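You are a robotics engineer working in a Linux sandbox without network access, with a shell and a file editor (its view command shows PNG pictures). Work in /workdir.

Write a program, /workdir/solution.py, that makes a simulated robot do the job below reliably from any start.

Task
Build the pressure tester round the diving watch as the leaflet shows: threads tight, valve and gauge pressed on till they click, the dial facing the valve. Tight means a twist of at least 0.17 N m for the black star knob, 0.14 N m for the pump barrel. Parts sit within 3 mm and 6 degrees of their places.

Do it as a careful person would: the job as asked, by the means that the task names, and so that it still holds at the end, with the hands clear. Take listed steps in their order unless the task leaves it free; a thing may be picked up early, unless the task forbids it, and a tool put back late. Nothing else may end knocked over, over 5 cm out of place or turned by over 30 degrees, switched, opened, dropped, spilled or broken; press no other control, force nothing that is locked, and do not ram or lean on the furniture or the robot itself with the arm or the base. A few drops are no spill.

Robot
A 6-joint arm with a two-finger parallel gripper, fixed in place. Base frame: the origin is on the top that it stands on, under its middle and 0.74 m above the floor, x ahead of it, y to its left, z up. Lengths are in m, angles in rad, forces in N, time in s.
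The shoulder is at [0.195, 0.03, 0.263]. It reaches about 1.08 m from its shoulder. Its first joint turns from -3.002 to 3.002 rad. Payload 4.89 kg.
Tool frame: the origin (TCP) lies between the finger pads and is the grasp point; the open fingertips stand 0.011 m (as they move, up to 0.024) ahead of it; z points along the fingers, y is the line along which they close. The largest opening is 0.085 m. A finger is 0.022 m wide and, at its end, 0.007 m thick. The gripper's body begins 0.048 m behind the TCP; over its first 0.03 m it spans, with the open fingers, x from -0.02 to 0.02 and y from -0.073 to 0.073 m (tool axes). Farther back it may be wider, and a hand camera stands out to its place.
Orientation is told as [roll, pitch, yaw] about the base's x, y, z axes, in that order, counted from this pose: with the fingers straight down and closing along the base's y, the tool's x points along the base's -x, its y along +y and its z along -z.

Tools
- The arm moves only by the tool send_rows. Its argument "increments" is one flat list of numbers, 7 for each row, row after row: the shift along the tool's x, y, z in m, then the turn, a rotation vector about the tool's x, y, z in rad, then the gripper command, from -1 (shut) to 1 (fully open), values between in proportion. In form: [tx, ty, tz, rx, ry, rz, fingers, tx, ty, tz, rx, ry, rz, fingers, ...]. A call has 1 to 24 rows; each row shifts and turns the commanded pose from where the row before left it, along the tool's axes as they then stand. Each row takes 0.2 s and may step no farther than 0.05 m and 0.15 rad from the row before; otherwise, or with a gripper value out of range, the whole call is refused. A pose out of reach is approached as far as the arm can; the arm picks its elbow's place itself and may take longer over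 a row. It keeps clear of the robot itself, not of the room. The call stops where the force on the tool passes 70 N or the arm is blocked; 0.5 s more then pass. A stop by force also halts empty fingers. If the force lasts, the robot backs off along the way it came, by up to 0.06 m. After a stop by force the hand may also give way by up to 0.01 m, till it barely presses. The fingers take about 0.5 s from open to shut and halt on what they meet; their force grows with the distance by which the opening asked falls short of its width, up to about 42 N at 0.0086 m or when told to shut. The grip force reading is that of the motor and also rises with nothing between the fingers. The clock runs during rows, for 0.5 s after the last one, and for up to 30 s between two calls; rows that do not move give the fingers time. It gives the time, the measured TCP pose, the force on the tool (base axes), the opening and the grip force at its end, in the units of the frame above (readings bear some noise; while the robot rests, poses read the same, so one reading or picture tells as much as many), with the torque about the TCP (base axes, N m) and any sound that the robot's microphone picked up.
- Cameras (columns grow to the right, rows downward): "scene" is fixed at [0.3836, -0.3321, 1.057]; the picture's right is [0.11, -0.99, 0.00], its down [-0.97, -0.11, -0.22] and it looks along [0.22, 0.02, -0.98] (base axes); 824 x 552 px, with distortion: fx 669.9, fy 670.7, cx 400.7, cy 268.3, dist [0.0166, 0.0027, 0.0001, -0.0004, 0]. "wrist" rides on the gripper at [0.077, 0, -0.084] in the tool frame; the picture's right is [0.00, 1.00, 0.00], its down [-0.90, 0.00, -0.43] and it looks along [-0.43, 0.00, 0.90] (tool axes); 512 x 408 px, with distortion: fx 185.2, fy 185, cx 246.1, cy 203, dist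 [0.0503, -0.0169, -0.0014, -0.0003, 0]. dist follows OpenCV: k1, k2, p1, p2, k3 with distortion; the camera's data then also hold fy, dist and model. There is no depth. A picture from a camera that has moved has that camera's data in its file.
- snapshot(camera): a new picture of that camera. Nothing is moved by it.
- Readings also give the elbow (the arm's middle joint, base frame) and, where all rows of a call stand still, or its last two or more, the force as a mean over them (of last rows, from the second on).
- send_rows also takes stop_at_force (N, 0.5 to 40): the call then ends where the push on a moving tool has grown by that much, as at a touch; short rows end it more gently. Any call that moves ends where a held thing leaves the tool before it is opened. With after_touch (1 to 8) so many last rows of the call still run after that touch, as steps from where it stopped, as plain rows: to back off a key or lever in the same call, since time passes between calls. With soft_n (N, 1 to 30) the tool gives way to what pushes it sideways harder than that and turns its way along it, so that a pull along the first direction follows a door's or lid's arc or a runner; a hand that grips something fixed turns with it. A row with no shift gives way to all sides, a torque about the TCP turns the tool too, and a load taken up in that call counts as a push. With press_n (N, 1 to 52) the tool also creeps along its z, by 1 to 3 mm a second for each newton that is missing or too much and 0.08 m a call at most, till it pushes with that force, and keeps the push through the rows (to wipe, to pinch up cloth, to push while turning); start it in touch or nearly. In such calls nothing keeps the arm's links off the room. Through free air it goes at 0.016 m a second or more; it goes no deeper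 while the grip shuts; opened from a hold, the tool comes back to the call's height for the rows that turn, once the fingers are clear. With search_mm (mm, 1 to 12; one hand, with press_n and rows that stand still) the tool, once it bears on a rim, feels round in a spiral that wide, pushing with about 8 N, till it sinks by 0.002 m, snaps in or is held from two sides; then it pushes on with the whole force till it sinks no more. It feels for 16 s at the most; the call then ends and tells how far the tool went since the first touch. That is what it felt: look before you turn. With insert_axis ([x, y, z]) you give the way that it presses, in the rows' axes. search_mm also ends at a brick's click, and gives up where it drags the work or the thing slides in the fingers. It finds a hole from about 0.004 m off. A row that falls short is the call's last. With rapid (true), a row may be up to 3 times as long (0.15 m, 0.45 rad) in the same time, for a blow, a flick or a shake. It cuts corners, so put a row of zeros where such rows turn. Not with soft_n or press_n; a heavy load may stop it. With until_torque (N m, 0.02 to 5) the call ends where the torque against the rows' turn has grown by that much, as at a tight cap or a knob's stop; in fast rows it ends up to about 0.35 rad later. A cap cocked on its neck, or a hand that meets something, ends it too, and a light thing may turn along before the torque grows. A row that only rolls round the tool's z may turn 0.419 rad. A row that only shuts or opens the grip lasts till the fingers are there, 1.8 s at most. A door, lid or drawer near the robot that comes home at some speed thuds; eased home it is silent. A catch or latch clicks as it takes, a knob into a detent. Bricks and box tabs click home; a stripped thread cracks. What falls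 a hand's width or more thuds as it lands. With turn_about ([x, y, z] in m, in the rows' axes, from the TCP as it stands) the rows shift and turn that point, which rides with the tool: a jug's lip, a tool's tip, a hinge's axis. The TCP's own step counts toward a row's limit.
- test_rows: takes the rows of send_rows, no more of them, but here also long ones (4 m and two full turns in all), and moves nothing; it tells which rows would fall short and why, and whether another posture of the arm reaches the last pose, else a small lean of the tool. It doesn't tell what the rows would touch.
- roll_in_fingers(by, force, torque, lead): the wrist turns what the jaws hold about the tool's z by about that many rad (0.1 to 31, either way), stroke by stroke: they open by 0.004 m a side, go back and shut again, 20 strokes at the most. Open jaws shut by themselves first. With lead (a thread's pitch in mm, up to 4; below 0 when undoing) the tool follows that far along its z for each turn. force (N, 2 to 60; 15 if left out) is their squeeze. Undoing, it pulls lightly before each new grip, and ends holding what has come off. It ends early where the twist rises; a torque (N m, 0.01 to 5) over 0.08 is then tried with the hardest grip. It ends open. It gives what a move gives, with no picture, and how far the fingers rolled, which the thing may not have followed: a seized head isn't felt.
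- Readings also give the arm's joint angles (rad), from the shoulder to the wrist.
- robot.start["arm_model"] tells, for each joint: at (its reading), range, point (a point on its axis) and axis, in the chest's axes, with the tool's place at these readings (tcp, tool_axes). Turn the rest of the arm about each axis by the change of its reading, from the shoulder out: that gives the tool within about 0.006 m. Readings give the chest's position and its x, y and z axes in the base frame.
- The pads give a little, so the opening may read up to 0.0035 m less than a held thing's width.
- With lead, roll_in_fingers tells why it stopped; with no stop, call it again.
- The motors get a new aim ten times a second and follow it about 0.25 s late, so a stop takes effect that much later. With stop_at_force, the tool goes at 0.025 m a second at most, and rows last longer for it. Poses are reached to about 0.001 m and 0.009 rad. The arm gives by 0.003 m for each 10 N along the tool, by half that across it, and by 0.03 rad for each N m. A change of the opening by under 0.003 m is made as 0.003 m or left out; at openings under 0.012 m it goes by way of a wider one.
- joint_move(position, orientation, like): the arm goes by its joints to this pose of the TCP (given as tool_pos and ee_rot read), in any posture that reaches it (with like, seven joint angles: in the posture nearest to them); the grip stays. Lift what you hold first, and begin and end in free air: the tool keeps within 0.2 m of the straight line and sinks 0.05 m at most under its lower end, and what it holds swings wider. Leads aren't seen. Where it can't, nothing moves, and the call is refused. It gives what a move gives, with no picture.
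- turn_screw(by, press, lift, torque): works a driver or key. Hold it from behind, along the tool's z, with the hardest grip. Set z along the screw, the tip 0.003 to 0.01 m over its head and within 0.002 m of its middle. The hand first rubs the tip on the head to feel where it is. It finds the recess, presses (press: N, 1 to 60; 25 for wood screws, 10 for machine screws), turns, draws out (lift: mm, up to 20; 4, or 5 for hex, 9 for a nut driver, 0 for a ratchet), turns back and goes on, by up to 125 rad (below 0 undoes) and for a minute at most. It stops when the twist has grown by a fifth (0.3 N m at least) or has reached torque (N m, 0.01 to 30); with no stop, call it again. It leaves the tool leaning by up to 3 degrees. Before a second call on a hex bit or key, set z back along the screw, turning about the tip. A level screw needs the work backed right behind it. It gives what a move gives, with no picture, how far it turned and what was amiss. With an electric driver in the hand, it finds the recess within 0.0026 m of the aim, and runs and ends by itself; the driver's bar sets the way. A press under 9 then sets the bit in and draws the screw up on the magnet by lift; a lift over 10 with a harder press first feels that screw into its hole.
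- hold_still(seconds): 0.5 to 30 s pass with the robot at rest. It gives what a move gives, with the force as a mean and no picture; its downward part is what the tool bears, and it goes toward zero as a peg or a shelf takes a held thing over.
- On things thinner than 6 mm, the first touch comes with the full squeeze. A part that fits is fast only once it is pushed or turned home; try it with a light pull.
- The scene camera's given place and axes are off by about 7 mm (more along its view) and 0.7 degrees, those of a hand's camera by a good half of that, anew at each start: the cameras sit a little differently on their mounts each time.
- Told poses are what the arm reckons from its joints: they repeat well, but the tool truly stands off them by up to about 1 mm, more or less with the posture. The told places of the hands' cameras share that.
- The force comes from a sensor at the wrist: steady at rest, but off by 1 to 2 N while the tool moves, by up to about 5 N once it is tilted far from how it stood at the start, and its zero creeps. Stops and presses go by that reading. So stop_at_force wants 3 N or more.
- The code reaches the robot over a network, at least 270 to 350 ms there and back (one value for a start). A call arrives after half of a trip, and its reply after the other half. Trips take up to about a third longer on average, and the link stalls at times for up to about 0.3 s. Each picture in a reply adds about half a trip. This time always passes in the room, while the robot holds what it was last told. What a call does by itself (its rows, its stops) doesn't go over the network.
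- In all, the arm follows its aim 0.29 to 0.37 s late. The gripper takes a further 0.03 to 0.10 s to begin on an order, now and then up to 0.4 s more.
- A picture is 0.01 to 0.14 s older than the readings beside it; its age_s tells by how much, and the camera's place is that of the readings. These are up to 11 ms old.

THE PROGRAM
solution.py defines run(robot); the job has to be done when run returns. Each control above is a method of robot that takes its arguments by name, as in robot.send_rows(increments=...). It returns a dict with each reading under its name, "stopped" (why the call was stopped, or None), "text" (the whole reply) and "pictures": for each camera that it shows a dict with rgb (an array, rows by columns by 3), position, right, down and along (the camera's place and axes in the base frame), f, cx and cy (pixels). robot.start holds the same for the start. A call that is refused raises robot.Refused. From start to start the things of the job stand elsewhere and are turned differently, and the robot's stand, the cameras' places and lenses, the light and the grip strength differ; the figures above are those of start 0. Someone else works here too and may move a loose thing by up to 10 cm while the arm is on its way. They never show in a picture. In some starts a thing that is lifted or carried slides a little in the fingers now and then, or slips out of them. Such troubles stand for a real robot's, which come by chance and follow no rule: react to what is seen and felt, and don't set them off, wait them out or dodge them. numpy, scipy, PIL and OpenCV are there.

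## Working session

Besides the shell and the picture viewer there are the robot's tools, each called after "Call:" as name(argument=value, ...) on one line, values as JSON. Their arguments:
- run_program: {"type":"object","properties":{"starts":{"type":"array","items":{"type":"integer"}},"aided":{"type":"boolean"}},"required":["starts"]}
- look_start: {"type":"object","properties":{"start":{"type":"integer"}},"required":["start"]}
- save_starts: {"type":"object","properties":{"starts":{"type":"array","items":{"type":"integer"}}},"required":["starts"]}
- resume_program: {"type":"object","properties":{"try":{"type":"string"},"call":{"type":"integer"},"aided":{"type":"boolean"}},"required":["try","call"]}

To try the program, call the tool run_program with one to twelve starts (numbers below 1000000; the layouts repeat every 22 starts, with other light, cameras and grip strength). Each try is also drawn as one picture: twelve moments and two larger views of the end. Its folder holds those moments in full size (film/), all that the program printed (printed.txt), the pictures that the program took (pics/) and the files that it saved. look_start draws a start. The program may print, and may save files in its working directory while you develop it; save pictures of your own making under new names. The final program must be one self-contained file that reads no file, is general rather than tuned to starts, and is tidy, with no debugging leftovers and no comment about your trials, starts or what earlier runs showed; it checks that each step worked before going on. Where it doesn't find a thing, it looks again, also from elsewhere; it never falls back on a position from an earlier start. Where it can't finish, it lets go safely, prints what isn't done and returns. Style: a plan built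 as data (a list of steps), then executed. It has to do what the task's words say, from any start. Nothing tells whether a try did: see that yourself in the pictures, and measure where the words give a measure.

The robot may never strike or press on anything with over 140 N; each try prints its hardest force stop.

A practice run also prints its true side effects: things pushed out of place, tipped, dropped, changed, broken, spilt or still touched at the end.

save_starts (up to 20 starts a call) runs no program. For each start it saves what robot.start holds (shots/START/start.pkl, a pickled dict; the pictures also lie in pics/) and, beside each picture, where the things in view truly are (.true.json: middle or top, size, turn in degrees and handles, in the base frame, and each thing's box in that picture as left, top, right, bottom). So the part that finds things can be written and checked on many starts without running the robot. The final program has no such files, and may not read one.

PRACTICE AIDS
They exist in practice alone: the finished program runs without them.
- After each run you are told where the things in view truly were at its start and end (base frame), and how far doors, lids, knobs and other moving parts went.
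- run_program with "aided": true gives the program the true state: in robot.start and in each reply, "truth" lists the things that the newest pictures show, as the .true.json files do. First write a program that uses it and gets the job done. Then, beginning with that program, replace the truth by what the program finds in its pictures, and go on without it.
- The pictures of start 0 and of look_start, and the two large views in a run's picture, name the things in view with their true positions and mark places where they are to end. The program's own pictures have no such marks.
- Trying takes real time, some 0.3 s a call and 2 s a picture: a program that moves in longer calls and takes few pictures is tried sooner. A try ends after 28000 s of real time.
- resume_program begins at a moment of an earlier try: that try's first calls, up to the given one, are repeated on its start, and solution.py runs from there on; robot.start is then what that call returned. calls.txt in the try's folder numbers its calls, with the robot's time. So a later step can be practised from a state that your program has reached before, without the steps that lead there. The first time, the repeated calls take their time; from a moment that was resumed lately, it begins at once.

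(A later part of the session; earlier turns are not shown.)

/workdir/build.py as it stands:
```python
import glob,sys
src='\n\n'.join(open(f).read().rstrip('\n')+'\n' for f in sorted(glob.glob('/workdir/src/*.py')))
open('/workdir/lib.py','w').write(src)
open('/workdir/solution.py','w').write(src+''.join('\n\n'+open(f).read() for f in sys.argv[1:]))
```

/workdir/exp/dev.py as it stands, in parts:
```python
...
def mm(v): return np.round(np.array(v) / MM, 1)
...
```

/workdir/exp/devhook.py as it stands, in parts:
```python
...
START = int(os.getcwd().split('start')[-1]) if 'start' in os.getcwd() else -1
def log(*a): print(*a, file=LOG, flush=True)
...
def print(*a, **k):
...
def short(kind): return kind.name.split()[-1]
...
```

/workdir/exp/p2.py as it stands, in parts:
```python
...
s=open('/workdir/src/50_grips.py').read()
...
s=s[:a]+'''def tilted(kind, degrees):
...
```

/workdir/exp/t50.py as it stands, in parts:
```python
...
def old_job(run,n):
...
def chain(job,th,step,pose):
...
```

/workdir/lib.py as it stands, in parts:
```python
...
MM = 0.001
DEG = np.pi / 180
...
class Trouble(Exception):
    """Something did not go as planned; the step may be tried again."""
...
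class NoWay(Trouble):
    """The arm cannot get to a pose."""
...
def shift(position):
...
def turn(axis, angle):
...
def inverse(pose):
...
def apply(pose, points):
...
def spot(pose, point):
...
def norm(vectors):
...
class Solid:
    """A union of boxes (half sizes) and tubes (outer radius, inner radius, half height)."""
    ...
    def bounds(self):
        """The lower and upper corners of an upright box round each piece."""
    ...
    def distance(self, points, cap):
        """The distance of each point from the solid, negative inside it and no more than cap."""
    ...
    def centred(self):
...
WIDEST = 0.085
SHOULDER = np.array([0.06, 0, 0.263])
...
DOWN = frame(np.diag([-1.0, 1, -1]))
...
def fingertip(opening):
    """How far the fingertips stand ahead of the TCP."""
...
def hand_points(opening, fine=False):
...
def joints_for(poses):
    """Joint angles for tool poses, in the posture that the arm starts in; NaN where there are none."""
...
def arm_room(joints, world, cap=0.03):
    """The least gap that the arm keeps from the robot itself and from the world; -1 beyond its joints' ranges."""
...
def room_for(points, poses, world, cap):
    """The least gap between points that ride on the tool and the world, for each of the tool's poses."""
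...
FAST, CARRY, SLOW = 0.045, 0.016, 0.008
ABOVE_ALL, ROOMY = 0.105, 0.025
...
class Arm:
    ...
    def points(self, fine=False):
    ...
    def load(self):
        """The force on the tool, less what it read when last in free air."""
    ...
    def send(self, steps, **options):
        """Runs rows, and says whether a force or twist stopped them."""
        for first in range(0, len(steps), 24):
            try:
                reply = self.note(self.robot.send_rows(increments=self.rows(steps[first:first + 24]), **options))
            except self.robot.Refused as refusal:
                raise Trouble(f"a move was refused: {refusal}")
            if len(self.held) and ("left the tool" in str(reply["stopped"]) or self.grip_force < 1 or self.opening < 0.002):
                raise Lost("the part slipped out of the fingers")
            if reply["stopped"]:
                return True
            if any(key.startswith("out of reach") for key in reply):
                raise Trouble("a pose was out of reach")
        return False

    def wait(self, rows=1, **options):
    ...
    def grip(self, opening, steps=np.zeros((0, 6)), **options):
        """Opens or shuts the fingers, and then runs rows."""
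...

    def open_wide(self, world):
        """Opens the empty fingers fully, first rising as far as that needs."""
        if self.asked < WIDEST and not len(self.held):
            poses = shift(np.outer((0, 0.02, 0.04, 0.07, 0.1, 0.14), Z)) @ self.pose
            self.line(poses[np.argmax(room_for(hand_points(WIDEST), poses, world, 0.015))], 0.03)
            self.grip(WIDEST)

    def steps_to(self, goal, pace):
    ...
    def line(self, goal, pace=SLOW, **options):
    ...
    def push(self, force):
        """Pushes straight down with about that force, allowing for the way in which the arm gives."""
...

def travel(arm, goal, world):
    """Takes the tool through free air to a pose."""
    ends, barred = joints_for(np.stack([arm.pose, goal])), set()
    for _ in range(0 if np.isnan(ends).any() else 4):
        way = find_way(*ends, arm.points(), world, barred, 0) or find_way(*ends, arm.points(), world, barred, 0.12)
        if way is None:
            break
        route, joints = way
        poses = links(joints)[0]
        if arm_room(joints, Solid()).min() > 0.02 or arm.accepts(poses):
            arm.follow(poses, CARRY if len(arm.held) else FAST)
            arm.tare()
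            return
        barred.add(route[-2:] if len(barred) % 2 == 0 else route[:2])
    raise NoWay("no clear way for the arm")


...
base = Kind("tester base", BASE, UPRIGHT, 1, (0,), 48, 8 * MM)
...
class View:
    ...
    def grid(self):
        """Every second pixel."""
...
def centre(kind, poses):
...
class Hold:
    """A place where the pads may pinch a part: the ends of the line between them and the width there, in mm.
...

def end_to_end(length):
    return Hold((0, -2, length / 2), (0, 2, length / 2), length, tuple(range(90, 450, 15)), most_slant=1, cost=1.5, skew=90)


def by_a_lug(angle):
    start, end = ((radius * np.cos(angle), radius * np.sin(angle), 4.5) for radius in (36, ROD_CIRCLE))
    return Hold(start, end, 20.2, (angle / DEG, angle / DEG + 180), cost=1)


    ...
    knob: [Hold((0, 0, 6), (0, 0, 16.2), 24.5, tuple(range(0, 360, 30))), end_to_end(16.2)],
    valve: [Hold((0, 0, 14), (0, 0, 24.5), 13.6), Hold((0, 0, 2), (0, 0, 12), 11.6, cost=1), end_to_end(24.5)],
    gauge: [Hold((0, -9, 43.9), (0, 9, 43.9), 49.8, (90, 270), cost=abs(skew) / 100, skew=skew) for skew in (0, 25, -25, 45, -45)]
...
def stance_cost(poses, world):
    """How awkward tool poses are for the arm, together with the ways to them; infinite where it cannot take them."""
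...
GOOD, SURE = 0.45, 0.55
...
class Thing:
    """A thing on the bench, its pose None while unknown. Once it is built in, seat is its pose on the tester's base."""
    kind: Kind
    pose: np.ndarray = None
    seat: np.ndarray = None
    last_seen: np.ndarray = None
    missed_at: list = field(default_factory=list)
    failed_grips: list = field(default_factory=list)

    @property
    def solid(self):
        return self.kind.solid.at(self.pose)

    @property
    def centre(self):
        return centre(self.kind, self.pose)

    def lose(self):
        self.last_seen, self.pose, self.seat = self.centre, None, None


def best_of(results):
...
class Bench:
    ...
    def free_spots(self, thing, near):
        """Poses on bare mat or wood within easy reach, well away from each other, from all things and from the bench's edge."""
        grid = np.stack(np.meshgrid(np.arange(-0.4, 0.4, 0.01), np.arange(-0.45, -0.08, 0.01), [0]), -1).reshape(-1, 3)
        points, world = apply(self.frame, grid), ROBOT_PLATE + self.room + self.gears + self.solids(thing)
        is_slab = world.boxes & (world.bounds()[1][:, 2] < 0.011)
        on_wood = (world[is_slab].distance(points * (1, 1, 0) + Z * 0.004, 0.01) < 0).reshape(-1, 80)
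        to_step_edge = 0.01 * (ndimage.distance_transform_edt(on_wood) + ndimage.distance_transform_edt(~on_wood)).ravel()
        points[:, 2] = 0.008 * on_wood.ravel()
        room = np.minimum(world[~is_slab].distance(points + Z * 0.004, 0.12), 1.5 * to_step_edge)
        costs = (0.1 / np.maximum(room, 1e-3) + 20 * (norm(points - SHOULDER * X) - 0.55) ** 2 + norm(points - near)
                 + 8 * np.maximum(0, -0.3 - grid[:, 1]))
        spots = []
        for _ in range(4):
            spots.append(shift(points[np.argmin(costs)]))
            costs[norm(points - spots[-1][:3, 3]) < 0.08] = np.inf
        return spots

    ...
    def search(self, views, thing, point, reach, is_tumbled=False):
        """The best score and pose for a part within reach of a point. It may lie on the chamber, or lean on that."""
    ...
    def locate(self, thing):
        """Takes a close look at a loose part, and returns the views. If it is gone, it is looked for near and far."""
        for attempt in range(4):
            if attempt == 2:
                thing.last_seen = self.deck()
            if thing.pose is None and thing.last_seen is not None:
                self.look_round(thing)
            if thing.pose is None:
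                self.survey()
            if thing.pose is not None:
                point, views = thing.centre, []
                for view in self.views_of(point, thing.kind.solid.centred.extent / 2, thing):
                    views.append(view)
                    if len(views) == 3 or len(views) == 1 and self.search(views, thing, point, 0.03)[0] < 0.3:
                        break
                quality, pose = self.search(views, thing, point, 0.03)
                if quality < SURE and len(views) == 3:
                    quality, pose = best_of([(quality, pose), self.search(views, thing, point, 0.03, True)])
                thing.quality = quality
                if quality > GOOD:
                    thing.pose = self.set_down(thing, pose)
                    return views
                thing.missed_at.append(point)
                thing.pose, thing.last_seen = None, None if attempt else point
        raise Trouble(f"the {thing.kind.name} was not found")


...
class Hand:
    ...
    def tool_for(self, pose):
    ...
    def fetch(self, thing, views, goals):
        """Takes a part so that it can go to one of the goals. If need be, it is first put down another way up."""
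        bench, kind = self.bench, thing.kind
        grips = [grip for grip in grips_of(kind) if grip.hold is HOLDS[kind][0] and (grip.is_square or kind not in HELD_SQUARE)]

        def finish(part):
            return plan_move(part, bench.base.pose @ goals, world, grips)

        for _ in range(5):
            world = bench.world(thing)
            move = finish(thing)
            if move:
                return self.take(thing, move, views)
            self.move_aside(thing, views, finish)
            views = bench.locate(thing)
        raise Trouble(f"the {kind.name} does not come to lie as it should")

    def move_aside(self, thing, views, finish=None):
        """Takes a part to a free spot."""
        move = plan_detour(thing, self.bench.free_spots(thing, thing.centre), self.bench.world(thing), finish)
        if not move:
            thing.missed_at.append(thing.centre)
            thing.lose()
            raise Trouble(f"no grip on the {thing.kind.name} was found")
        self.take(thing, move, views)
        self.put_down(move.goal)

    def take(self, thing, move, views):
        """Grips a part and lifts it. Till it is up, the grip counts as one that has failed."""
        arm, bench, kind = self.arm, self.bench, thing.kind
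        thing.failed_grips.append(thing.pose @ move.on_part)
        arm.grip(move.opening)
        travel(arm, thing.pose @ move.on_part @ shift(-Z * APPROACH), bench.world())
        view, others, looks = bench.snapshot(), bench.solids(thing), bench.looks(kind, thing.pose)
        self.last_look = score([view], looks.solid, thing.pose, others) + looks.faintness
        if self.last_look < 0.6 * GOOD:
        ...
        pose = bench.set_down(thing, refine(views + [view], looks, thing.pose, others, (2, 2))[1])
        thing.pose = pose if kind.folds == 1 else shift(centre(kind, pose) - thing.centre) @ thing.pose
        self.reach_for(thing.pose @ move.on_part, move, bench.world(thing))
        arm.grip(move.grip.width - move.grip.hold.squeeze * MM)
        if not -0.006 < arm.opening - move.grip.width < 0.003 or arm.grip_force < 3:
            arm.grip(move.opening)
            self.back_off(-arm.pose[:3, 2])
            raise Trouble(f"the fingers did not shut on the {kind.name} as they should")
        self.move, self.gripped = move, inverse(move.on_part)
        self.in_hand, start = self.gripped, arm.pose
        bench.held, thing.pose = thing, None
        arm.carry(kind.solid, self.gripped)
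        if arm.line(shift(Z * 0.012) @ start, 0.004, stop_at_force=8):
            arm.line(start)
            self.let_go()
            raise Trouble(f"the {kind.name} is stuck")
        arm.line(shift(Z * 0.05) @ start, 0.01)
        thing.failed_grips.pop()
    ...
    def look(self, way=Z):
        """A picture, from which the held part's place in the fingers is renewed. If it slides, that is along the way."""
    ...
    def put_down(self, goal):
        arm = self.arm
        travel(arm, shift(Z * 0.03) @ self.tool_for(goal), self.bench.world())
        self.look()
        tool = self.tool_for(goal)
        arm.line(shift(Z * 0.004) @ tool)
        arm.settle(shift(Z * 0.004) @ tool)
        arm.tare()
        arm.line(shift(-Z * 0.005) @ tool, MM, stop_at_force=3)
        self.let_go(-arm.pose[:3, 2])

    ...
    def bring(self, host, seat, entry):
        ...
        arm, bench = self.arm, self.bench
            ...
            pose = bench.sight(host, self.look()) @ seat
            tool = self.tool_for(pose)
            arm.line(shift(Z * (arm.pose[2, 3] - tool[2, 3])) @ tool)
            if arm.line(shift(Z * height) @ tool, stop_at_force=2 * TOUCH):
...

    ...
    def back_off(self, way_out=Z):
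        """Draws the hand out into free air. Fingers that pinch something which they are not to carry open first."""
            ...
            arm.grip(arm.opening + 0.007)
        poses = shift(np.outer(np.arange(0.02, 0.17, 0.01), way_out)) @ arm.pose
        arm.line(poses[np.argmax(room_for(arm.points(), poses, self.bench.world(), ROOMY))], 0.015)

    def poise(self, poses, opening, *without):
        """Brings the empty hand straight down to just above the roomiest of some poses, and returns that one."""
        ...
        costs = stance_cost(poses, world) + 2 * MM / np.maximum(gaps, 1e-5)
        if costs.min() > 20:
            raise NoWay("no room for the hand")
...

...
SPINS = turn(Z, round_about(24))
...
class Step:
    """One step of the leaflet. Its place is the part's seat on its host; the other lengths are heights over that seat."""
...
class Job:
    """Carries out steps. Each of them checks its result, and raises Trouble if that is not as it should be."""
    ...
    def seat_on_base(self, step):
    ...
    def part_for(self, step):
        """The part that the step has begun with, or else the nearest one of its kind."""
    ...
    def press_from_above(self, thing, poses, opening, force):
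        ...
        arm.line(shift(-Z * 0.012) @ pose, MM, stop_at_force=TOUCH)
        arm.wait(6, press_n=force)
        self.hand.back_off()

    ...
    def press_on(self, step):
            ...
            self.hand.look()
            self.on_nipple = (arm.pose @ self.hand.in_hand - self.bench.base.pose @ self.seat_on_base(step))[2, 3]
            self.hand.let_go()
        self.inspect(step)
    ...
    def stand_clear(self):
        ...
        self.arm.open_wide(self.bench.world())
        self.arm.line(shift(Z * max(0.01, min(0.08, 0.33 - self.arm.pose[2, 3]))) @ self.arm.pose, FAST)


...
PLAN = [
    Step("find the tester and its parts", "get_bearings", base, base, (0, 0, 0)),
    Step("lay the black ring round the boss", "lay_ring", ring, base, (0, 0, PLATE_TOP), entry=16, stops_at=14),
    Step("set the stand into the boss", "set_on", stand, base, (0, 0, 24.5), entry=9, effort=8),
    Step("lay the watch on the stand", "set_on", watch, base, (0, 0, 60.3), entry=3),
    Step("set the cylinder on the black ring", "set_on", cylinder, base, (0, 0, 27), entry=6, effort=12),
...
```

```bash
cd /workdir && grep -ho "stopped in row [0-9]*: [a-z ]*" runs/02*/log.txt runs/019*/log.txt | sed 's/row [0-9]*/row N/' | sort | uniq -c; grep -c "70 N" runs/02*/log.txt | grep -v ":0"; grep -h "force on the tool passe" runs/02*/log.txt | cut -c1-150; sed -n 75,210p src/10_solid.py
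```

```text
     78 stopped in row N: it sank and bears again
      6 stopped in row N: the arm was blocked 
    324 stopped in row N: the force on the tool chan 
    768 stopped in row N: the force on the tool chang 
      5 stopped in row N: the force on the tool passe 
     10 stopped in row N: the held thing left the to 
     22 stopped in row N: the held thing left the too 
     66 stopped in row N: the torque grew by the amo 
    126 stopped in row N: the torque grew by the amou 
runs/020_start10/log.txt:225
runs/021_start39/log.txt:233
runs/022_start3/log.txt:48
runs/023_start55/log.txt:2
runs/023_start57/log.txt:232
1067 send 6 {'press_n': 40} t2200 [ 212.8 -449.6  172.9] F [ 0.2 -0.3  0.3] T [0.04, 0.05, 0.02] o 0.0 30.9 stopped in row 4: the force on the tool pa
61 send 1  t139 [ 213.8 -232.1   42.3] F [ 1.2 -1.8  1.5] T [0.19, 0.05, -0.01] o 4.8 43.2 stopped in row 1: the force on the tool passe {'stops so fa
1141 send 6 {'press_n': 40} t2370 [ 467.2 -163.3  172.8] F [-0.4  1.1  1.3] T [-0.02, -0.06, -0.02] o 0.0 33.2 stopped in row 4: the force on the tool
233 send 6 {'press_n': 40} t470 [ 154.6 -733.2   60.2] F [-0.2  0.7  1.3] T [-0.04, 0.04, -0.01] o 0.0 39.3 stopped in row 4: the force on the tool pa
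788 send 6 {'press_n': 40} t1552 [ 213.1 -548.7  172.3] F [ 0.4 -0.4  1.8] T [0.06, 0.02, 0.0] o 0.0 34.1 stopped in row 4: the force on the tool pass
                start, way = pose[:3, :3] @ origin + pose[:3, 3:], pose[:3, :3] @ flat + np.float32(2e-6)
                slabs = slice(0, 3) if is_box else slice(2, 3)
                middle, half = -start[slabs] / way[slabs], np.abs(size[slabs, None] / way[slabs])
                enter, leave = (middle - half).max(0), (middle + half).min(0)
                if not is_box:
                    square = way[0] ** 2 + way[1] ** 2
                    middle = -(start[0] * way[0] + start[1] * way[1]) / square
                    miss = (start[0] * way[1] - start[1] * way[0]) ** 2 / square
                    half = np.sqrt((size[0] ** 2 - miss) / square)
                    enter, leave = np.maximum(enter, middle - half), np.minimum(leave, middle + half)
                    if size[1]:
                        half = np.sqrt((size[1] ** 2 - miss) / square)
                        enter = np.where(np.abs(enter - middle) < half, middle + half, enter)
                hit = (enter < leave) & (enter > 0) & (enter < depth)
                depth[hit], piece[hit] = enter[hit], number
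        return depth.reshape(rays.shape[:-1]), piece.reshape(rays.shape[:-1])

    def colour_of(self, piece):
        return np.append(self.colours, NOTHING)[piece]

    def edges(self, spacing):
        """Points on the pieces' sharp edges, with the edges' directions and the pieces' numbers."""
        if ("edges", spacing) not in self.cache:
            found = []
            for number, (pose, size, is_box) in enumerate(zip(self.poses, self.sizes, self.boxes)):
                lines = []
                if is_box:
                    for axis, a, b in itertools.product(range(3), (-1, 1), (-1, 1)):
                        share = spread(size[axis], spacing)
                        points = np.roll(np.stack([share, a + 0 * share, b + 0 * share], 1), axis, 1) * size
                        lines.append((points, np.tile(np.eye(3)[axis], (len(share), 1))))
                else:
                    for radius, side in itertools.product(size[:2][size[:2] > 0], (-1, 1)):
                        angle = round_about(max(8, int(2 * np.pi * radius / spacing)))
                        out = np.stack([np.cos(angle), np.sin(angle), 0 * angle], 1)
                        lines.append((out * radius + Z * side * size[2], np.cross(Z, out)))
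                found += [(apply(pose, points), way @ pose[:3, :3].T, np.full(len(way), number)) for points, way in lines]
            points, ways, pieces = (np.concatenate(column) for column in zip(*found))
            first = unit(np.cross(ways, (0.36, 0.48, 0.8)))
            angles = round_about(16)[:, None, None]
            circle = points + 0.2 * MM * (np.cos(angles) * first + np.sin(angles) * np.cross(ways, first))
            filled = np.stack([self[self.colours == colour].distance(circle, MM) < 0 for colour in set(self.colours)])
            share, own_share = filled.any(0).mean(0), filled.mean(1).max(0)
            true = (share < 0.9) & ((np.abs(share - 0.5) > 0.15) | (own_share < 0.35))
            true &= np.isin(np.arange(len(points)), np.unique(np.round(points / MM, 1), axis=0, return_index=True)[1])
            self.cache["edges", spacing] = points[true], ways[true], pieces[true]
        return self.cache["edges", spacing]

    def outline(self, eye, spacing):
        """The sharp edges, and the lines along which the tubes' walls turn away from the eye."""
        found = [self.edges(spacing)]
        for number in np.flatnonzero(~self.boxes):
            pose, size = self.poses[number], self.sizes[number]
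            local = pose[:3, :3].T @ (eye - pose[:3, 3])
            if np.hypot(*local[:2]) > 1.2 * size[0] and size[2] > spacing / 2:
                share = spread(size[2], spacing)[:, None]
                for side in (-1, 1):
                    angle = np.arctan2(local[1], local[0]) + side * np.arccos(size[0] / np.hypot(*local[:2]))
                    points = size[0] * np.array([np.cos(angle), np.sin(angle), 0]) + share * size[2] * Z
                    found.append((apply(pose, points), np.tile(pose[:3, 2], (len(share), 1)), np.full(len(share), number)))
        return [np.concatenate(column) for column in zip(*found)]

    @cached_property
    def middle(self):
        lows, highs = self.bounds()
        return (lows.min(0) + highs.max(0)) / 2

    @cached_property
    def centred(self):
        return self.at(shift(-self.middle))

    @cached_property
    def extent(self):
        """How far the solid reaches from its origin."""
        return norm(np.abs(self.bounds()).max((0, 1)))

    @cached_property
    def spacing(self):
        """A spacing of points that suits the solid's size."""
        lows, highs = self.bounds()
        return max(1.5 * MM, norm(highs.max(0) - lows.min(0)) / 60)

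    def skin(self, spacing):
        """Points all over the solid's surface, its corners among them."""
        if ("skin", spacing) not in self.cache:
            found = []
            for pose, size, is_box in zip(self.poses, self.sizes, self.boxes):
                grids = [np.linspace(-half, half, int(np.ceil(2 * half / spacing)) + 1) for half in size]
                if is_box:
                    points = np.stack(np.meshgrid(*grids), -1).reshape(-1, 3)
                    points = points[np.any(np.abs(points) > size - 1e-9, 1)]
                else:
                    radii = np.linspace(size[1], size[0], int(np.ceil((size[0] - size[1]) / spacing)) + 1)
                    rings = [(r, z) for r in radii for z in grids[2] if r == size[0] or abs(z) > size[2] - 1e-9]
                    points = np.array([(r * np.cos(a), r * np.sin(a), z) for r, z in rings
                                       for a in round_about(max(8, int(2 * np.pi * r / spacing)) if r else 1)])
                found.append(apply(pose, points))
            points = np.concatenate(found)
            self.cache["skin", spacing] = points[self.distance(points, MM) > -0.5 * MM]
        return self.cache["skin", spacing]


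def spread(half, spacing):
    count = max(1, int(round(2 * half / spacing)))
    return (np.arange(count) + 0.5) / count * 2 - 1


def union(solids):
    solids = [Solid()] + list(solids)
    return Solid(*[np.concatenate([getattr(s, name) for s in solids]) for name in ("poses", "sizes", "boxes", "colours")])


def tube(colour, radius, low, high, bore=0.0, x=0.0, y=0.0):
    return Solid([shift(np.array([x, y, (low + high) / 2]) * MM)], [np.array([radius, bore, (high - low) / 2]) * MM],
                 [False], [colour])


def block(colour, xs, ys, zs):
    spans = np.array([xs, ys, zs]) * MM
    return Solid([shift(spans.mean(1))], [np.abs(spans[:, 1] - spans[:, 0]) / 2], [True], [colour])


def bar(colour, start, end, across, width, thickness):
    """A box from start to end; its width lies along the direction across."""
    start, end = np.array(start, float), np.array(end, float)
    way, length = unit(end - start), norm(end - start)
    pose = frame(np.stack([across, np.cross(way, across), way], 1), start * MM)
    return block(colour, (-width / 2, width / 2), (-thickness / 2, thickness / 2), (0, length)).at(pose)


def copies(solid, angles):
    return union(solid.at(turn(Z, angle)) for angle in angles)
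```

```bash
cd /workdir && cp -r src src_v5 && cat > exp/p71.py <<'EOF'
from exp.sub import sub
# blocked arm
sub('25', '''            if reply["stopped"]:
                return True
''', '''            if "blocked" in str(reply["stopped"]):
                raise Trouble("the arm was blocked")
            if reply["stopped"]:
                return True
''')
sub('25', '''    def open_wide(self, world):
        """Opens the empty fingers fully, first rising as far as that needs."""
        if self.asked < WIDEST and not len(self.held):
            poses = shift(np.outer((0, 0.02, 0.04, 0.07, 0.1, 0.14), Z)) @ self.pose
            self.line(poses[np.argmax(room_for(hand_points(WIDEST), poses, world, 0.015))], 0.03)
            self.grip(WIDEST)
''', '''    def withdraw(self, way, points, world, enough, least=0.02):
        """Goes along a way till points that ride on the tool have enough room, but no farther than the arm has room."""
        poses = shift(np.outer(np.arange(0, 0.17, 0.01), way)) @ self.pose
        room = arm_room(joints_for(poses), world)
        poses = poses[np.logical_and.accumulate(room >= min(0.005, room[0] - 0.002))]
        poses = poses[min(round(least / 0.01), len(poses) - 1):]
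        self.line(poses[np.argmax(room_for(points, poses, world, enough))], 0.015)

    def open_wide(self, world):
        """Opens the empty fingers fully, first rising as far as that needs."""
        if self.asked < WIDEST and not len(self.held):
            self.withdraw(Z, hand_points(WIDEST), world, 0.015, 0)
            self.grip(WIDEST)
''')
sub('25', '''def travel(arm, goal, world):
    """Takes the tool through free air to a pose."""
    ends, barred = joints_for(np.stack([arm.pose, goal])), set()
''', '''def within_reach(pose, world):
    """The pose, if the arm has room to bring the tool there."""
    if arm_room(joints_for(pose), world)[0] < 0:
        raise NoWay("no room for the arm")
    return pose


def travel(arm, goal, world):
    """Takes the tool through free air to a pose."""
    ends, barred = joints_for(np.stack([arm.pose, within_reach(goal, world)])), set()
''')
sub('60', '''        poses = shift(np.outer(np.arange(0.02, 0.17, 0.01), way_out)) @ arm.pose
        arm.line(poses[np.argmax(room_for(arm.points(), poses, self.bench.world(), ROOMY))], 0.015)
''', '''        arm.withdraw(way_out, arm.points(), self.bench.world(), ROOMY)
''')
sub('70', '''        self.arm.line(shift(Z * max(0.01, min(0.08, 0.33 - self.arm.pose[2, 3]))) @ self.arm.pose, FAST)
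''', '''        self.arm.withdraw(Z, self.arm.points(), self.bench.world(), 0.08)
''')
sub('60', '''        self.look()
        tool = self.tool_for(goal)
''', '''        self.look()
        tool = within_reach(self.tool_for(goal), self.bench.world())
''')
sub('60', '''            tool = self.tool_for(pose)
''', '''            tool = within_reach(self.tool_for(pose), bench.world())
''')
# fingers that stopped short
sub('60', '''        self.move, self.gripped = move, inverse(move.on_part)
''', '''        short = (inverse(arm.pose) @ thing.pose @ move.on_part)[2, 3]
        self.move, self.gripped = move, shift(Z * max(0, short - 1.5 * MM)) @ inverse(move.on_part)
''')
# free spots
sub('55', '''        on_wood = (world[is_slab].distance(points * (1, 1, 0) + Z * 0.004, 0.01) < 0).reshape(-1, 80)
        to_step_edge = 0.01 * (ndimage.distance_transform_edt(on_wood) + ndimage.distance_transform_edt(~on_wood)).ravel()
        points[:, 2] = 0.008 * on_wood.ravel()
        room = np.minimum(world[~is_slab].distance(points + Z * 0.004, 0.12), 1.5 * to_step_edge)
        costs = (0.1 / np.maximum(room, 1e-3) + 20 * (norm(points - SHOULDER * X) - 0.55) ** 2 + norm(points - near)
                 + 8 * np.maximum(0, -0.3 - grid[:, 1]))
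''', '''        off_wood = Solid(world.poses, world.sizes + Z, world.boxes, world.colours)[is_slab].distance(points, 0.12)
        points[:, 2] = 0.008 * (off_wood < 0)
        room = np.minimum(world[~is_slab].distance(points + Z * 0.004, 0.12), 1.5 * np.abs(off_wood))
        costs = (0.1 / np.maximum(room, 1e-3) + 20 * (norm(points - SHOULDER * X) - 0.55) ** 2 + norm(points - near)
                 + 8 * np.maximum(0, -0.3 - grid[:, 1]) + sum(0.5 * (norm(points - used) < 0.05) for used in thing.put_at))
''')
sub('55', '''    failed_grips: list''', '''    put_at: list = field(default_factory=list)
    failed_grips: list''')
sub('60', '''        self.take(thing, move, views)
        self.put_down(move.goal)
''', '''        self.take(thing, move, views)
        thing.put_at.append(centre(thing.kind, move.goal) * (1, 1, 0))
        self.put_down(move.goal)
''')
# wider second search
sub('55', '''                if quality < SURE and len(views) == 3:
                    quality, pose = best_of([(quality, pose), self.search(views, thing, point, 0.03, True)])
''', '''                if len(views) == 3 and (quality < SURE or norm(centre(thing.kind, pose) - point) > 0.015):
                    reach = 0.02 + thing.kind.solid.centred.extent
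                    quality, pose = best_of([(quality, pose), self.search(views, thing, point, reach, True)])
''')
# staged press
sub('70', '''        arm.wait(6, press_n=force)
''', '''        for _ in range(6):
            if arm.load[2] < 0.9 * force:
                arm.push(force)
''')
sub('70', '''            self.on_nipple = (arm.pose @ self.hand.in_hand - self.bench.base.pose @ self.seat_on_base(step))[2, 3]
''', '''            above = self.on_nipple = (arm.pose @ self.hand.in_hand - self.bench.base.pose @ self.seat_on_base(step))[2, 3]
            if arm.clicks == clicks and above > (step.entry - 2.5) * MM:
                raise Trouble(f"the {step.kind.name} does not go onto its nipple")
''')
# corner grips
sub('50', '''def end_to_end(length):
    return Hold((0, -2, length / 2), (0, 2, length / 2), length, tuple(range(90, 450, 15)), most_slant=1, cost=1.5, skew=90)
''', '''def end_to_end(length):
    return Hold((0, -2, length / 2), (0, 2, length / 2), length, tuple(range(90, 450, 15)), most_slant=1, cost=1.5, skew=90)


def corner_to_corner(length, width):
    azimuths = tuple(np.arctan2(length, width) / DEG + np.arange(0, 360, 15))
    return replace(end_to_end(length), width=np.hypot(length, width), azimuths=azimuths, most_slant=31, cost=2.5)
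''')
sub('50', '''Hold((0, 0, 2), (0, 0, 12), 11.6, cost=1), end_to_end(24.5)],''', '''Hold((0, 0, 2), (0, 0, 12), 11.6, cost=1), end_to_end(24.5),
            corner_to_corner(24.5, 12.3)],''')
# dragging
sub('60', '''        """Takes a part to a free spot."""
''', '''        """Takes a part to a free spot. If it offers no grip where it lies, it is dragged out and looked for anew."""
''')
sub('60', '''            thing.missed_at.append(thing.centre)
            thing.lose()
            raise Trouble(f"no grip on the {thing.kind.name} was found")
''', '''            thing.missed_at.append(thing.centre)
            try:
                self.drag_out(thing)
            finally:
                thing.lose()
            raise Trouble(f"no grip on the {thing.kind.name} was found")
''')
sub('60', '''    def take(self, thing, move, views):''', '''    def drag_out(self, thing):
        """Rests the shut fingertips on a part and draws it toward open ground."""
        arm, world = self.arm, self.bench.world(thing)
        skin = apply(thing.pose, thing.kind.solid.skin(3 * MM))
        walls = world[world.bounds()[1][:, 2] > skin[:, 2].min() + 0.003]
        ways = SPINS[:, None, :3, 0] * np.arange(0, 0.1, 0.01)[:, None]
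        room = room_for(skin, shift(ways), walls, ROOMY).reshape(ways.shape[:2])
        is_open = np.logical_and.accumulate(room > np.minimum(room[:, :1], 0) - MM, 1)
        way = ways.reshape(-1, 3)[np.argmax(np.where(is_open & (norm(ways) > 0.015), room - 0.05 * norm(ways), -1))]
        top = skin[skin[:, 2] > skin[:, 2].max() - 1.5 * MM]
        top = top[np.argmin(norm(top - top.mean(0)))]
        poses = np.concatenate([shift(top) @ SPINS @ turn(Y, lean) @ DOWN @ shift(-Z * fingertip(0)) for lean in (0, 0.25, -0.25)])
        gaps = [room_for(hand_points(0, True), shift(share * way) @ poses, world, 0.003) for share in np.linspace(0, 1, 6)]
        pose = self.poise(poses[np.min(gaps, 0) > MM], 0, thing)
        if arm.line(shift(-Z * 0.004) @ pose, MM, stop_at_force=3):
            arm.push(4)
            arm.line(shift(way) @ arm.aim, 0.003, stop_at_force=10)
        self.back_off()

    def take(self, thing, move, views):''')
sub('60', '''        if costs.min() > 20:''', '''        if costs.min(initial=np.inf) > 20:''')
EOF
python3 -m exp.p71 && sed -i 's/t.__dict__.setdefault(.missed_at.,\[\])/t.__dict__.setdefault("missed_at",[]); t.__dict__.setdefault("put_at",[])/' exp/t50.py && python3 build.py && cat > exp/t76.py <<'EOF'
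from t50 import *
pose=pickle.load(open('/tmp/v51.pkl','rb'))
job=old_job('023_start51',21); b=job.bench; th=next(t for t in b.parts if t.kind is valve)
print(chain(job,th,PLAN[21],pose))
job=old_job('023_start55',23); b=job.bench; th=next(t for t in b.parts if t.kind is barrel)
print([mm(s[:3,3]) for s in b.free_spots(th,th.centre)])
print(chain(job,th,PLAN[23],th.pose))
print(stance_cost(np.zeros((0,4,4)),b.world()), room_for(hand_points(0,True),np.zeros((0,4,4)),b.world(),0.006))
EOF
python3 exp/t76.py
```

```text
24s/135 h3 lean -7 c4.9 ->tilt 90 tt[12, 7] | 1s/4 h0 lean 52 c1.7 ->tilt 0 tt[38, 52] | DONE 0s h0 lean 0 c0.0 ->tilt 0 tt[0, 0]
[array([  73.1, -560.9,    0. ]), array([  63.1, -480.9,    0. ]), array([ 393.1, -270.9,    8. ]), array([  33.1, -631. ,    0. ])]
1s/4 h1 lean 60 c2.4 ->tilt 0 tt[56, 60] | DONE 0s h0 lean 0 c0.1 ->tilt 0 tt[0, 0]
[] []
```

```bash
cd /workdir && cat > exp/e7.py <<'EOF'
def _drag(self, step):
    thing = self.part_for(step); self.bench.locate(thing); before = thing.centre
    try:
        self.hand.drag_out(thing)
    except Trouble as t:
        log('drag trouble', t)
    thing.lose(); self.bench.locate(thing); log('DRAGGED', short(thing.kind), mm(thing.centre - before))
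def _aside(self, step):
    thing = self.part_for(step); self.hand.move_aside(thing, self.bench.locate(thing)); self.bench.locate(thing)
Job._drag, Job._aside = _drag, _aside
S = lambda a, k: Step(a + k.name, a, k, base, (0, 0, 0))
choose = lambda plan: plan[:1] + {73: [S('_aside', valve), S('_drag', barrel), S('_drag', gauge)], 95: [S('_drag', valve), S('_aside', valve), S('_drag', knob)],
    117: [S('_aside', valve), S('_drag', watch), S('_drag', lip_seal)], 79: [S('_drag', plunger), S('_drag', valve), S('_drag', barrel)]}[START]
EOF
python3 build.py exp/devhook.py exp/e7.py
```

```text
(no output)
```

Call:
run_program(starts=[73,95,117,79], aided=true)

```text
start 73: the program ran to its end; ended at 662 s after 215 calls; force stops 0; side effects: none; picture: runs/024_start73/film.png
truly, at the start (base frame, m): tester base middle [0.578, -0.243, 0.067], turned -45.0 degrees; black seal ring middle [0.305, -0.082, 0.019], turned -32.0 degrees; watch stand middle [0.615, -0.047, 0.02], turned -147.0 degrees; diving watch middle [0.345, -0.171, 0.012], turned 25.0 degrees; clear cylinder middle [0.49, 0.02, 0.048], turned -32.0 degrees; orange lip seal middle [0.408, 0.091, 0.014], turned 68.0 degrees; chamber lid middle [0.775, -0.281, 0.033], turned -159.0 degrees; pump plunger middle [0.919, -0.27, 0.045], turned 130.0 degrees; black star knob middle [0.664, -0.149, 0.016], turned 9.0 degrees; black star knob middle [0.79, -0.158, 0.008], turned 176.0 degrees; black star knob middle [0.499, -0.32, 0.008], turned -60.0 degrees; pressure gauge middle [0.693, -0.085, 0.01], turned 73.0 degrees; red bleed valve middle [0.634, -0.199, 0.007], turned -126.0 degrees; pump barrel middle [0.563, -0.424, 0.013], turned -180.0 degrees
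truly, at the end (base frame, m): tester base middle [0.578, -0.243, 0.067], turned -45.0 degrees; black seal ring middle [0.305, -0.082, 0.019], turned -32.0 degrees; watch stand middle [0.615, -0.047, 0.02], turned -147.0 degrees; diving watch middle [0.345, -0.171, 0.012], turned 25.0 degrees; clear cylinder middle [0.49, 0.02, 0.048], turned -32.0 degrees; orange lip seal middle [0.408, 0.091, 0.014], turned 68.0 degrees; chamber lid middle [0.775, -0.281, 0.033], turned -159.0 degrees; pump plunger middle [0.919, -0.27, 0.045], turned 130.0 degrees; black star knob middle [0.664, -0.149, 0.016], turned 9.0 degrees; black star knob middle [0.79, -0.158, 0.008], turned 176.0 degrees; black star knob middle [0.499, -0.32, 0.008], turned -60.0 degrees; pressure gauge middle [0.693, -0.085, 0.01], turned 73.0 degrees; red bleed valve middle [0.64, -0.199, 0.007], turned -90.0 degrees; pump barrel middle [0.563, -0.424, 0.013], turned -180.0 degrees; knob board middle [0.659, -0.151, 0.004], turned -47.0 degrees; pump board middle [0.784, -0.353, 0.022], turned -45.0 degrees
_asidered bleed valve: the fingers did not shut on the red bleed valve as they should
_asidered bleed valve: the fingers did not shut on the red bleed valve as they should
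_asidered bleed valve: the fingers did not shut on the red bleed valve as they should
_asidered bleed valve: no room for the hand
_asidered bleed valve: no grip on the red bleed valve was found
_asidered bleed valve: no room for the hand
_asidered bleed valve: no room for the hand
_asidered bleed valve: no room for the hand

start 95: the program ran to its end; ended at 399 s after 170 calls; force stops 0; side effects: none; picture: runs/024_start95/film.png
truly, at the start (base frame, m): tester base middle [0.578, -0.243, 0.067], turned -45.0 degrees; black seal ring middle [0.305, -0.082, 0.019], turned -32.0 degrees; watch stand middle [0.615, -0.047, 0.02], turned -147.0 degrees; diving watch middle [0.345, -0.171, 0.012], turned 25.0 degrees; clear cylinder middle [0.49, 0.02, 0.048], turned -32.0 degrees; orange lip seal middle [0.408, 0.091, 0.014], turned 68.0 degrees; chamber lid middle [0.775, -0.281, 0.033], turned -159.0 degrees; pump plunger middle [0.919, -0.27, 0.045], turned 130.0 degrees; black star knob middle [0.664, -0.149, 0.016], turned 9.0 degrees; black star knob middle [0.79, -0.158, 0.008], turned 176.0 degrees; black star knob middle [0.499, -0.32, 0.008], turned -60.0 degrees; pressure gauge middle [0.693, -0.085, 0.01], turned 73.0 degrees; red bleed valve middle [0.634, -0.199, 0.007], turned -126.0 degrees; pump barrel middle [0.563, -0.424, 0.013], turned -180.0 degrees; seal board middle [0.403, -0.031, 0.01], turned -32.0 degrees; pressure tester leaflet middle [0.821, 0.0, 0.133], turned -45.0 degrees
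truly, at the end (base frame, m): tester base middle [0.578, -0.243, 0.067], turned -45.0 degrees; black seal ring middle [0.305, -0.082, 0.019], turned -32.0 degrees; watch stand middle [0.615, -0.047, 0.02], turned -147.0 degrees; diving watch middle [0.345, -0.171, 0.012], turned 25.0 degrees; clear cylinder middle [0.49, 0.02, 0.048], turned -32.0 degrees; orange lip seal middle [0.408, 0.091, 0.014], turned 68.0 degrees; chamber lid middle [0.775, -0.281, 0.033], turned -159.0 degrees; pump plunger middle [0.919, -0.27, 0.045], turned 130.0 degrees; black star knob middle [0.664, -0.149, 0.016], turned 9.0 degrees; black star knob middle [0.79, -0.158, 0.008], turned 176.0 degrees; black star knob middle [0.475, -0.291, 0.008], turned -56.0 degrees; pressure gauge middle [0.693, -0.085, 0.01], turned 73.0 degrees; red bleed valve middle [0.547, -0.066, 0.007], turned 94.0 degrees; pump barrel middle [0.563, -0.424, 0.013], turned -180.0 degrees; knob board middle [0.659, -0.151, 0.004], turned -47.0 degrees; seal board middle [0.403, -0.031, 0.01], turned -32.0 degrees

start 117: the program ran to its end; ended at 363 s after 150 calls; force stops 0; side effects: none; picture: runs/024_start117/film.png
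truly, at the start (base frame, m): tester base middle [0.578, -0.243, 0.067], turned -45.0 degrees; black seal ring middle [0.305, -0.082, 0.019], turned -32.0 degrees; watch stand middle [0.615, -0.047, 0.02], turned -147.0 degrees; diving watch middle [0.345, -0.171, 0.012], turned 25.0 degrees; clear cylinder middle [0.49, 0.02, 0.048], turned -32.0 degrees; orange lip seal middle [0.408, 0.091, 0.014], turned 68.0 degrees; chamber lid middle [0.775, -0.281, 0.033], turned -159.0 degrees; pump plunger middle [0.919, -0.27, 0.045], turned 130.0 degrees; black star knob middle [0.664, -0.149, 0.016], turned 9.0 degrees; black star knob middle [0.79, -0.158, 0.008], turned 176.0 degrees; black star knob middle [0.499, -0.32, 0.008], turned -60.0 degrees; pressure gauge middle [0.693, -0.085, 0.01], turned 73.0 degrees; red bleed valve middle [0.634, -0.199, 0.007], turned -126.0 degrees; pump barrel middle [0.563, -0.424, 0.013], turned -180.0 degrees; seal board middle [0.403, -0.031, 0.01], turned -32.0 degrees; knob board middle [0.659, -0.151, 0.004], turned -47.0 degrees
truly, at the end (base frame, m): tester base middle [0.578, -0.243, 0.067], turned -45.0 degrees; black seal ring middle [0.305, -0.082, 0.019], turned -32.0 degrees; watch stand middle [0.615, -0.047, 0.02], turned -147.0 degrees; diving watch middle [0.34, -0.174, 0.009], turned 28.0 degrees; clear cylinder middle [0.49, 0.02, 0.048], turned -32.0 degrees; orange lip seal middle [0.408, 0.091, 0.014], turned 68.0 degrees; chamber lid middle [0.775, -0.281, 0.033], turned -159.0 degrees; pump plunger middle [0.919, -0.27, 0.045], turned 130.0 degrees; black star knob middle [0.664, -0.149, 0.016], turned 9.0 degrees; black star knob middle [0.79, -0.158, 0.008], turned 176.0 degrees; black star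 knob middle [0.499, -0.32, 0.008], turned -60.0 degrees; pressure gauge middle [0.693, -0.085, 0.01], turned 73.0 degrees; red bleed valve middle [0.547, -0.061, 0.007], turned 126.0 degrees; pump barrel middle [0.563, -0.424, 0.013], turned -180.0 degrees; seal board middle [0.403, -0.031, 0.01], turned -32.0 degrees; knob board middle [0.659, -0.151, 0.004], turned -47.0 degrees

start 79: the program ran to its end; ended at 335 s after 142 calls; force stops 0; side effects: none; picture: runs/024_start79/film.png
truly, at the start (base frame, m): tester base middle [0.237, -0.58, 0.067], turned -90.0 degrees; black seal ring middle [0.089, -0.248, 0.019], turned -95.0 degrees; watch stand middle [0.119, -0.596, 0.02], turned 44.0 degrees; diving watch middle [0.157, -0.33, 0.017], turned -64.0 degrees; clear cylinder middle [0.419, -0.442, 0.044], turned 98.0 degrees; orange lip seal middle [0.436, -0.319, 0.006], turned 124.0 degrees; chamber lid middle [0.197, -0.889, 0.025], turned -127.0 degrees; pump plunger middle [0.306, -0.891, 0.015], turned 134.0 degrees; black star knob middle [0.116, -0.505, 0.008], turned -49.0 degrees; black star knob middle [0.345, -0.678, 0.008], turned -155.0 degrees; black star knob middle [0.324, -0.631, 0.008], turned 10.0 degrees; pressure gauge middle [0.073, -0.752, 0.01], turned 37.0 degrees; red bleed valve middle [0.297, -0.802, 0.015], turned 65.0 degrees; pump barrel middle [0.469, -0.886, 0.013], turned -36.0 degrees; knob board middle [0.388, -0.542, 0.004], turned -87.0 degrees; pressure tester leaflet middle [0.577, -0.601, 0.133], turned -91.0 degrees
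truly, at the end (base frame, m): tester base middle [0.237, -0.58, 0.067], turned -90.0 degrees; black seal ring middle [0.089, -0.248, 0.019], turned -95.0 degrees; watch stand middle [0.119, -0.596, 0.02], turned 44.0 degrees; diving watch middle [0.157, -0.33, 0.017], turned -64.0 degrees; clear cylinder middle [0.419, -0.442, 0.044], turned 98.0 degrees; orange lip seal middle [0.436, -0.319, 0.006], turned 124.0 degrees; chamber lid middle [0.197, -0.889, 0.025], turned -127.0 degrees; pump plunger middle [0.314, -0.908, 0.015], turned 126.0 degrees; black star knob middle [0.116, -0.505, 0.008], turned -49.0 degrees; black star knob middle [0.345, -0.678, 0.008], turned -155.0 degrees; black star knob middle [0.324, -0.631, 0.008], turned 10.0 degrees; pressure gauge middle [0.073, -0.752, 0.01], turned 37.0 degrees; red bleed valve middle [0.298, -0.802, 0.015], turned 65.0 degrees; pump barrel middle [0.469, -0.886, 0.013], turned -36.0 degrees; ratchet wheel middle [0.412, -0.998, 0.014], turned -88.0 degrees; escape wheel middle [0.352, -0.998, 0.029], turned -90.0 degrees
```

```bash
cd /workdir && for s in 95 117 79; do echo "--- $s"; ./lq 024_start$s 150 | grep -v "^SURVEY\|=====" | tail -n +1 | head -24; done; echo --- 73; ./lg 024_start73 170 | sed -n '/===== 1/,$p' | head -44
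```

```text
--- 95
located valve 0.6 [ 634.7 -200.     6.9] err [ 0.7 -1.  -0.1] tilt 83.7 true 87
drag trouble no room for the hand
looked round valve 0.66 err [ 0.1 -1.3  0.8] tilt 83.1 true 87 [(array([ 634., -199.,    7.]), 87)]
located valve 0.63 [ 634.8 -200.1    7. ] err [ 0.8 -1.1  0. ] tilt 84.8 true 87
DRAGGED valve [ 0.1 -0.1  0.1]
located valve 0.59 [ 634.7 -200.     7.4] err [ 0.7 -1.   0.4] tilt 83.5 true 87
TAKE lean -15 hold 3 at [22.  -2.5 13.5] cost 3.36 open 34.4 43.4 tilts [6, 15] to [559.  -62.4   6.6] tilt 90
reached 0.5 [-0.1  0.3 -0.8] [0.1 0.3 0.3]
in hand [-0.2  0.  -0.1] [ 0.1 -1.  -0.5] [0.59 0.66] err [ 0.1 -1.   1.4] tilt 83.6 true 86
in hand [-0.2 -0.  -0.1] [ 0.1 -1.  -0.5] [0.75 0.75] err [-0.4 -1.   1.8] tilt 90.1 true 92
located valve 0.8 [547.3 -67.2   6.9] err [ 0.3 -1.2 -0.1] tilt 85.6 true 87
located knob 0.72 [ 498.8 -321.3    8.4] err [-0.2 -1.3  0.4] tilt 0.3 true 0
pushed 4 [ 498.6 -324.8   40.1] [0.3 0.5 3.3] 0
looked round knob 0.77 err [-0.1 -1.5  0.3] tilt 0.9 true 0 [(array([ 664., -149.,   16.]), 0), (array([ 790., -158.,    8.]), 0), (array([ 519., -320
looked round knob 0.78 err [ 0.4 -1.3 -0.2] tilt 1.3 true 0 [(array([ 664., -149.,   16.]), 0), (array([ 790., -158.,    8.]), 0), (array([ 475., -291
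located knob 0.75 [ 475.4 -292.2    8.1] err [ 0.4 -1.2  0.1] tilt 1.1 true 0
DRAGGED knob [-23.5  29.1  -0.3]
cpu 123.124761425
--- 117
located valve 0.67 [ 633.6 -200.2    6.7] err [-0.4 -1.2 -0.3] tilt 85.5 true 87
TAKE lean -15 hold 3 at [22.8  0.1 12.2] cost 3.46 open 43.4 43.4 tilts [5, 15] to [557.9 -61.4   6.6] tilt 90
reached 0.54 [-0.5 -0.  -0.7] [-0.2  0.1 -0. ]
in hand [0.1 0.  0. ] [ 0. -0. -0.] [0.64 0.67] err [-0.  -0.5  0.4] tilt 85.4 true 87
in hand [0.1 0.  0.1] [-0.  0.  0.] [0.72 0.77] err [-0.3  0.2  0.6] tilt 89.8 true 91
located valve 0.76 [546.4 -61.6   6.6] err [-0.6 -0.6 -0.4] tilt 85.9 true 87
located watch 0.68 [ 344.3 -170.9   12.4] err [-0.7  0.1  0.4] tilt 25.1 true 23
pushed 4 [ 355.7 -166.7   47.8] [-0.2 -0.7  2.6] 0
  SHIFTED diving watch 6 tilt 19 -> 10 z 0.009
looked round watch 0.69 err [-0.2  0.6  0.3] tilt 12.0 true 10 [(array([ 340., -174.,    9.]), 10)]
located watch 0.62 [ 339.6 -173.8    9.3] err [-0.4  0.2  0.3] tilt 12.4 true 10
DRAGGED watch [-4.8 -2.9 -3. ]
located seal 0.77 [407.5  90.6  15. ] err [-0.5 -0.4  1. ] tilt 0.5 true 0
pushed 4 [432.3  93.1  45.9] [1.5 0.6 3. ] 0
looked round seal 0.81 err [-0.9 -0.2  0.9] tilt 0.6 true 0 [(array([408.,  91.,  14.]), 0)]
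located seal 0.81 [407.2  90.6  15. ] err [-0.8 -0.4  1. ] tilt 0.7 true 0
DRAGGED seal [-0.3 -0.   0. ]
cpu 85.217970818
--- 79
located plunger 0.56 [ 306.3 -889.4   14.1] err [ 0.3  1.6 -0.9] tilt 90.2 true 91
pushed 4 [ 283.4 -910.5   52.2] [-0.1  0.1  3. ] 0
  SHIFTED pump plunger 17 tilt 91 -> 91 z 0.015
looked round plunger 0.63 err [ 0.3  1.  -0.7] tilt 90.0 true 91 [(array([ 313., -906.,   15.]), 91)]
located plunger 0.6 [ 313.2 -904.9   14.5] err [ 0.2  1.1 -0.5] tilt 90.8 true 91
DRAGGED plunger [  6.8 -15.5   0.4]
located valve 0.66 [ 297.  -801.    14.8] err [-0.   1.  -0.2] tilt 87.9 true 87
pushed 4 [ 292.8 -801.2   45.7] [-0.6  0.7  3.3] 0
looked round valve 0.64 err [ 0.9  0.4 -0.1] tilt 88.7 true 87 [(array([ 298., -802.,   15.]), 87)]
located valve 0.69 [ 298.9 -801.5   14.9] err [ 0.9  0.5 -0.1] tilt 86.6 true 87
DRAGGED valve [ 1.9 -0.5  0.1]
located barrel 0.78 [ 469.1 -884.5   12.7] err [ 0.1  1.5 -0.3] tilt 89.8 true 90
drag trouble no room for the hand
looked round barrel 0.78 err [ 0.1  1.4 -0.1] tilt 90.6 true 90 [(array([ 469., -886.,   13.]), 90)]
located barrel 0.78 [ 469.  -884.5   12.7] err [ 0.   1.5 -0.3] tilt 90.0 true 90
DRAGGED barrel [-0.1 -0.1  0.1]
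cpu 53.8221231
--- 73
===== 1 _asidered bleed valve call 46 t 114.4
located valve 0.62 [ 635.2 -200.4    6.7] err [ 1.2 -1.4 -0.3] tilt 85.2 true 87
TAKE lean -15 hold 3 at [22.  -2.5 13.5] cost 3.57 open 34.4 43.4 tilts [6, 15] to [556.2 -69.7   6.6] tilt 90
59 send 3 {'stop_at_force': 5} t152 [ 637.4 -193.4   34.9] F [ 0.7 -0.1  0.7] T [0.02, 0.08, 0.0] o 34.3 0.1  
60 send 3 {'stop_at_force': 3} t154 [ 635.8 -193.1   32.6] F [ 0.7 -0.8  0.4] T [0.12, 0.11, 0.0] o 34.3 0.1  
reached 0.57 [ 0.2  1.2 -0.1] [ 0.1 -0.  -0.2]
PRINT _asidered bleed valve: the fingers did not shut on the red bleed valve as they should
located valve 0.59 [ 638.4 -199.2    6.8] err [ 1.4 -1.2 -0.2] tilt 84.7 true 86
TAKE lean 22 hold 3 at [22.5  5.4  9.5] cost 4.58 open 43.4 43.4 tilts [28, 22] to [533.3 -75.8   6.6] tilt 90
82 send 3 {'stop_at_force': 5} t204 [ 646.  -191.7   35.1] F [ 1.3 -0.1  1.2] T [0.08, 0.06, -0.04] o 43.7 0.1  
83 send 8 {'stop_at_force': 3} t206 [ 643.2 -193.    28.9] F [1.1 0.  1.3] T [0.06, 0.05, -0.03] o 43.7 0.1  
reached 0.75 [ 0.4 -0.3  0.7] [-0.2  0.2  0. ]
PRINT _asidered bleed valve: the fingers did not shut on the red bleed valve as they should
located valve 0.61 [ 635.7 -198.1    6.6] err [ 0.7 -1.1 -0.4] tilt 85.4 true 87
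TAKE lean -15 hold 3 at [22.  -2.5 13.5] cost 6.52 open 34.4 43.4 tilts [5, 15] to [556.2 -69.7   6.6] tilt 90
106 send 3 {'stop_at_force': 5} t256 [ 637.1 -191.9   36.1] F [ 0.8 -0.3  0. ] T [0.03, 0.11, 0.0] o 34.3 0.0  
107 send 4 {'stop_at_force': 3} t258 [ 637.8 -192.7   31.5] F [ 0.1 -0.3  0.6] T [0.02, 0.0, 0.02] o 34.3 0.0  
reached 0.65 [-0.4 -0.3  1.2] [ 0.2 -0.3 -0. ]
  SHIFTED red bleed valve 6 tilt 87 -> 85 z 0.007
PRINT _asidered bleed valve: the fingers did not shut on the red bleed valve as they should
located valve 0.62 [ 640.4 -200.4    7.2] err [ 0.4 -1.4  0.2] tilt 82.3 true 87
PRINT _asidered bleed valve: no room for the hand
looked round valve 0.69 err [-0.  -1.7  0. ] tilt 80.0 true 87 [(array([ 640., -199.,    7.]), 87)]
located valve 0.61 [ 640.4 -200.7    7. ] err [ 0.4 -1.7  0. ] tilt 82.9 true 87
148 send 24 {'stop_at_force': 3} t417 [ 639.1 -194.9   39.9] F [ 1.1 -0.2  0.7] T [0.04, 0.13, 0.0] o 0.0 35.5  
149 send 1 {'stop_at_force': 3} t418 [ 639.3 -195.    39. ] F [ 1.5 -0.7  1. ] T [0.11, 0.18, -0.02] o 0.0 35.2  
PRINT _asidered bleed valve: no grip on the red bleed valve was found
looked round valve 0.66 err [-0.3 -1.5 -0.8] tilt 79.3 true 87 [(array([ 640., -199.,    7.]), 87)]
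located valve 0.62 [ 640.2 -200.4    6.6] err [ 0.2 -1.4 -0.4] tilt 83.9 true 87
PRINT _asidered bleed valve: no room for the hand
looked round valve 0.66 err [-0.4 -1.5 -0.4] tilt 76.9 true 87 [(array([ 640., -199.,    7.]), 87)]
located valve 0.61 [ 640.3 -200.5    6.7] err [ 0.3 -1.5 -0.3] tilt 84.0 true 87
PRINT _asidered bleed valve: no room for the hand
looked round valve 0.69 err [ 0.1 -1.8 -0. ] tilt 83.1 true 87 [(array([ 640., -199.,    7.]), 87)]
located valve 0.61 [ 640.5 -200.7    6.7] err [ 0.5 -1.7 -0.3] tilt 84.4 true 87
PRINT _asidered bleed valve: no room for the hand
===== GAVE UP 628.5
cpu 234.747397889
```

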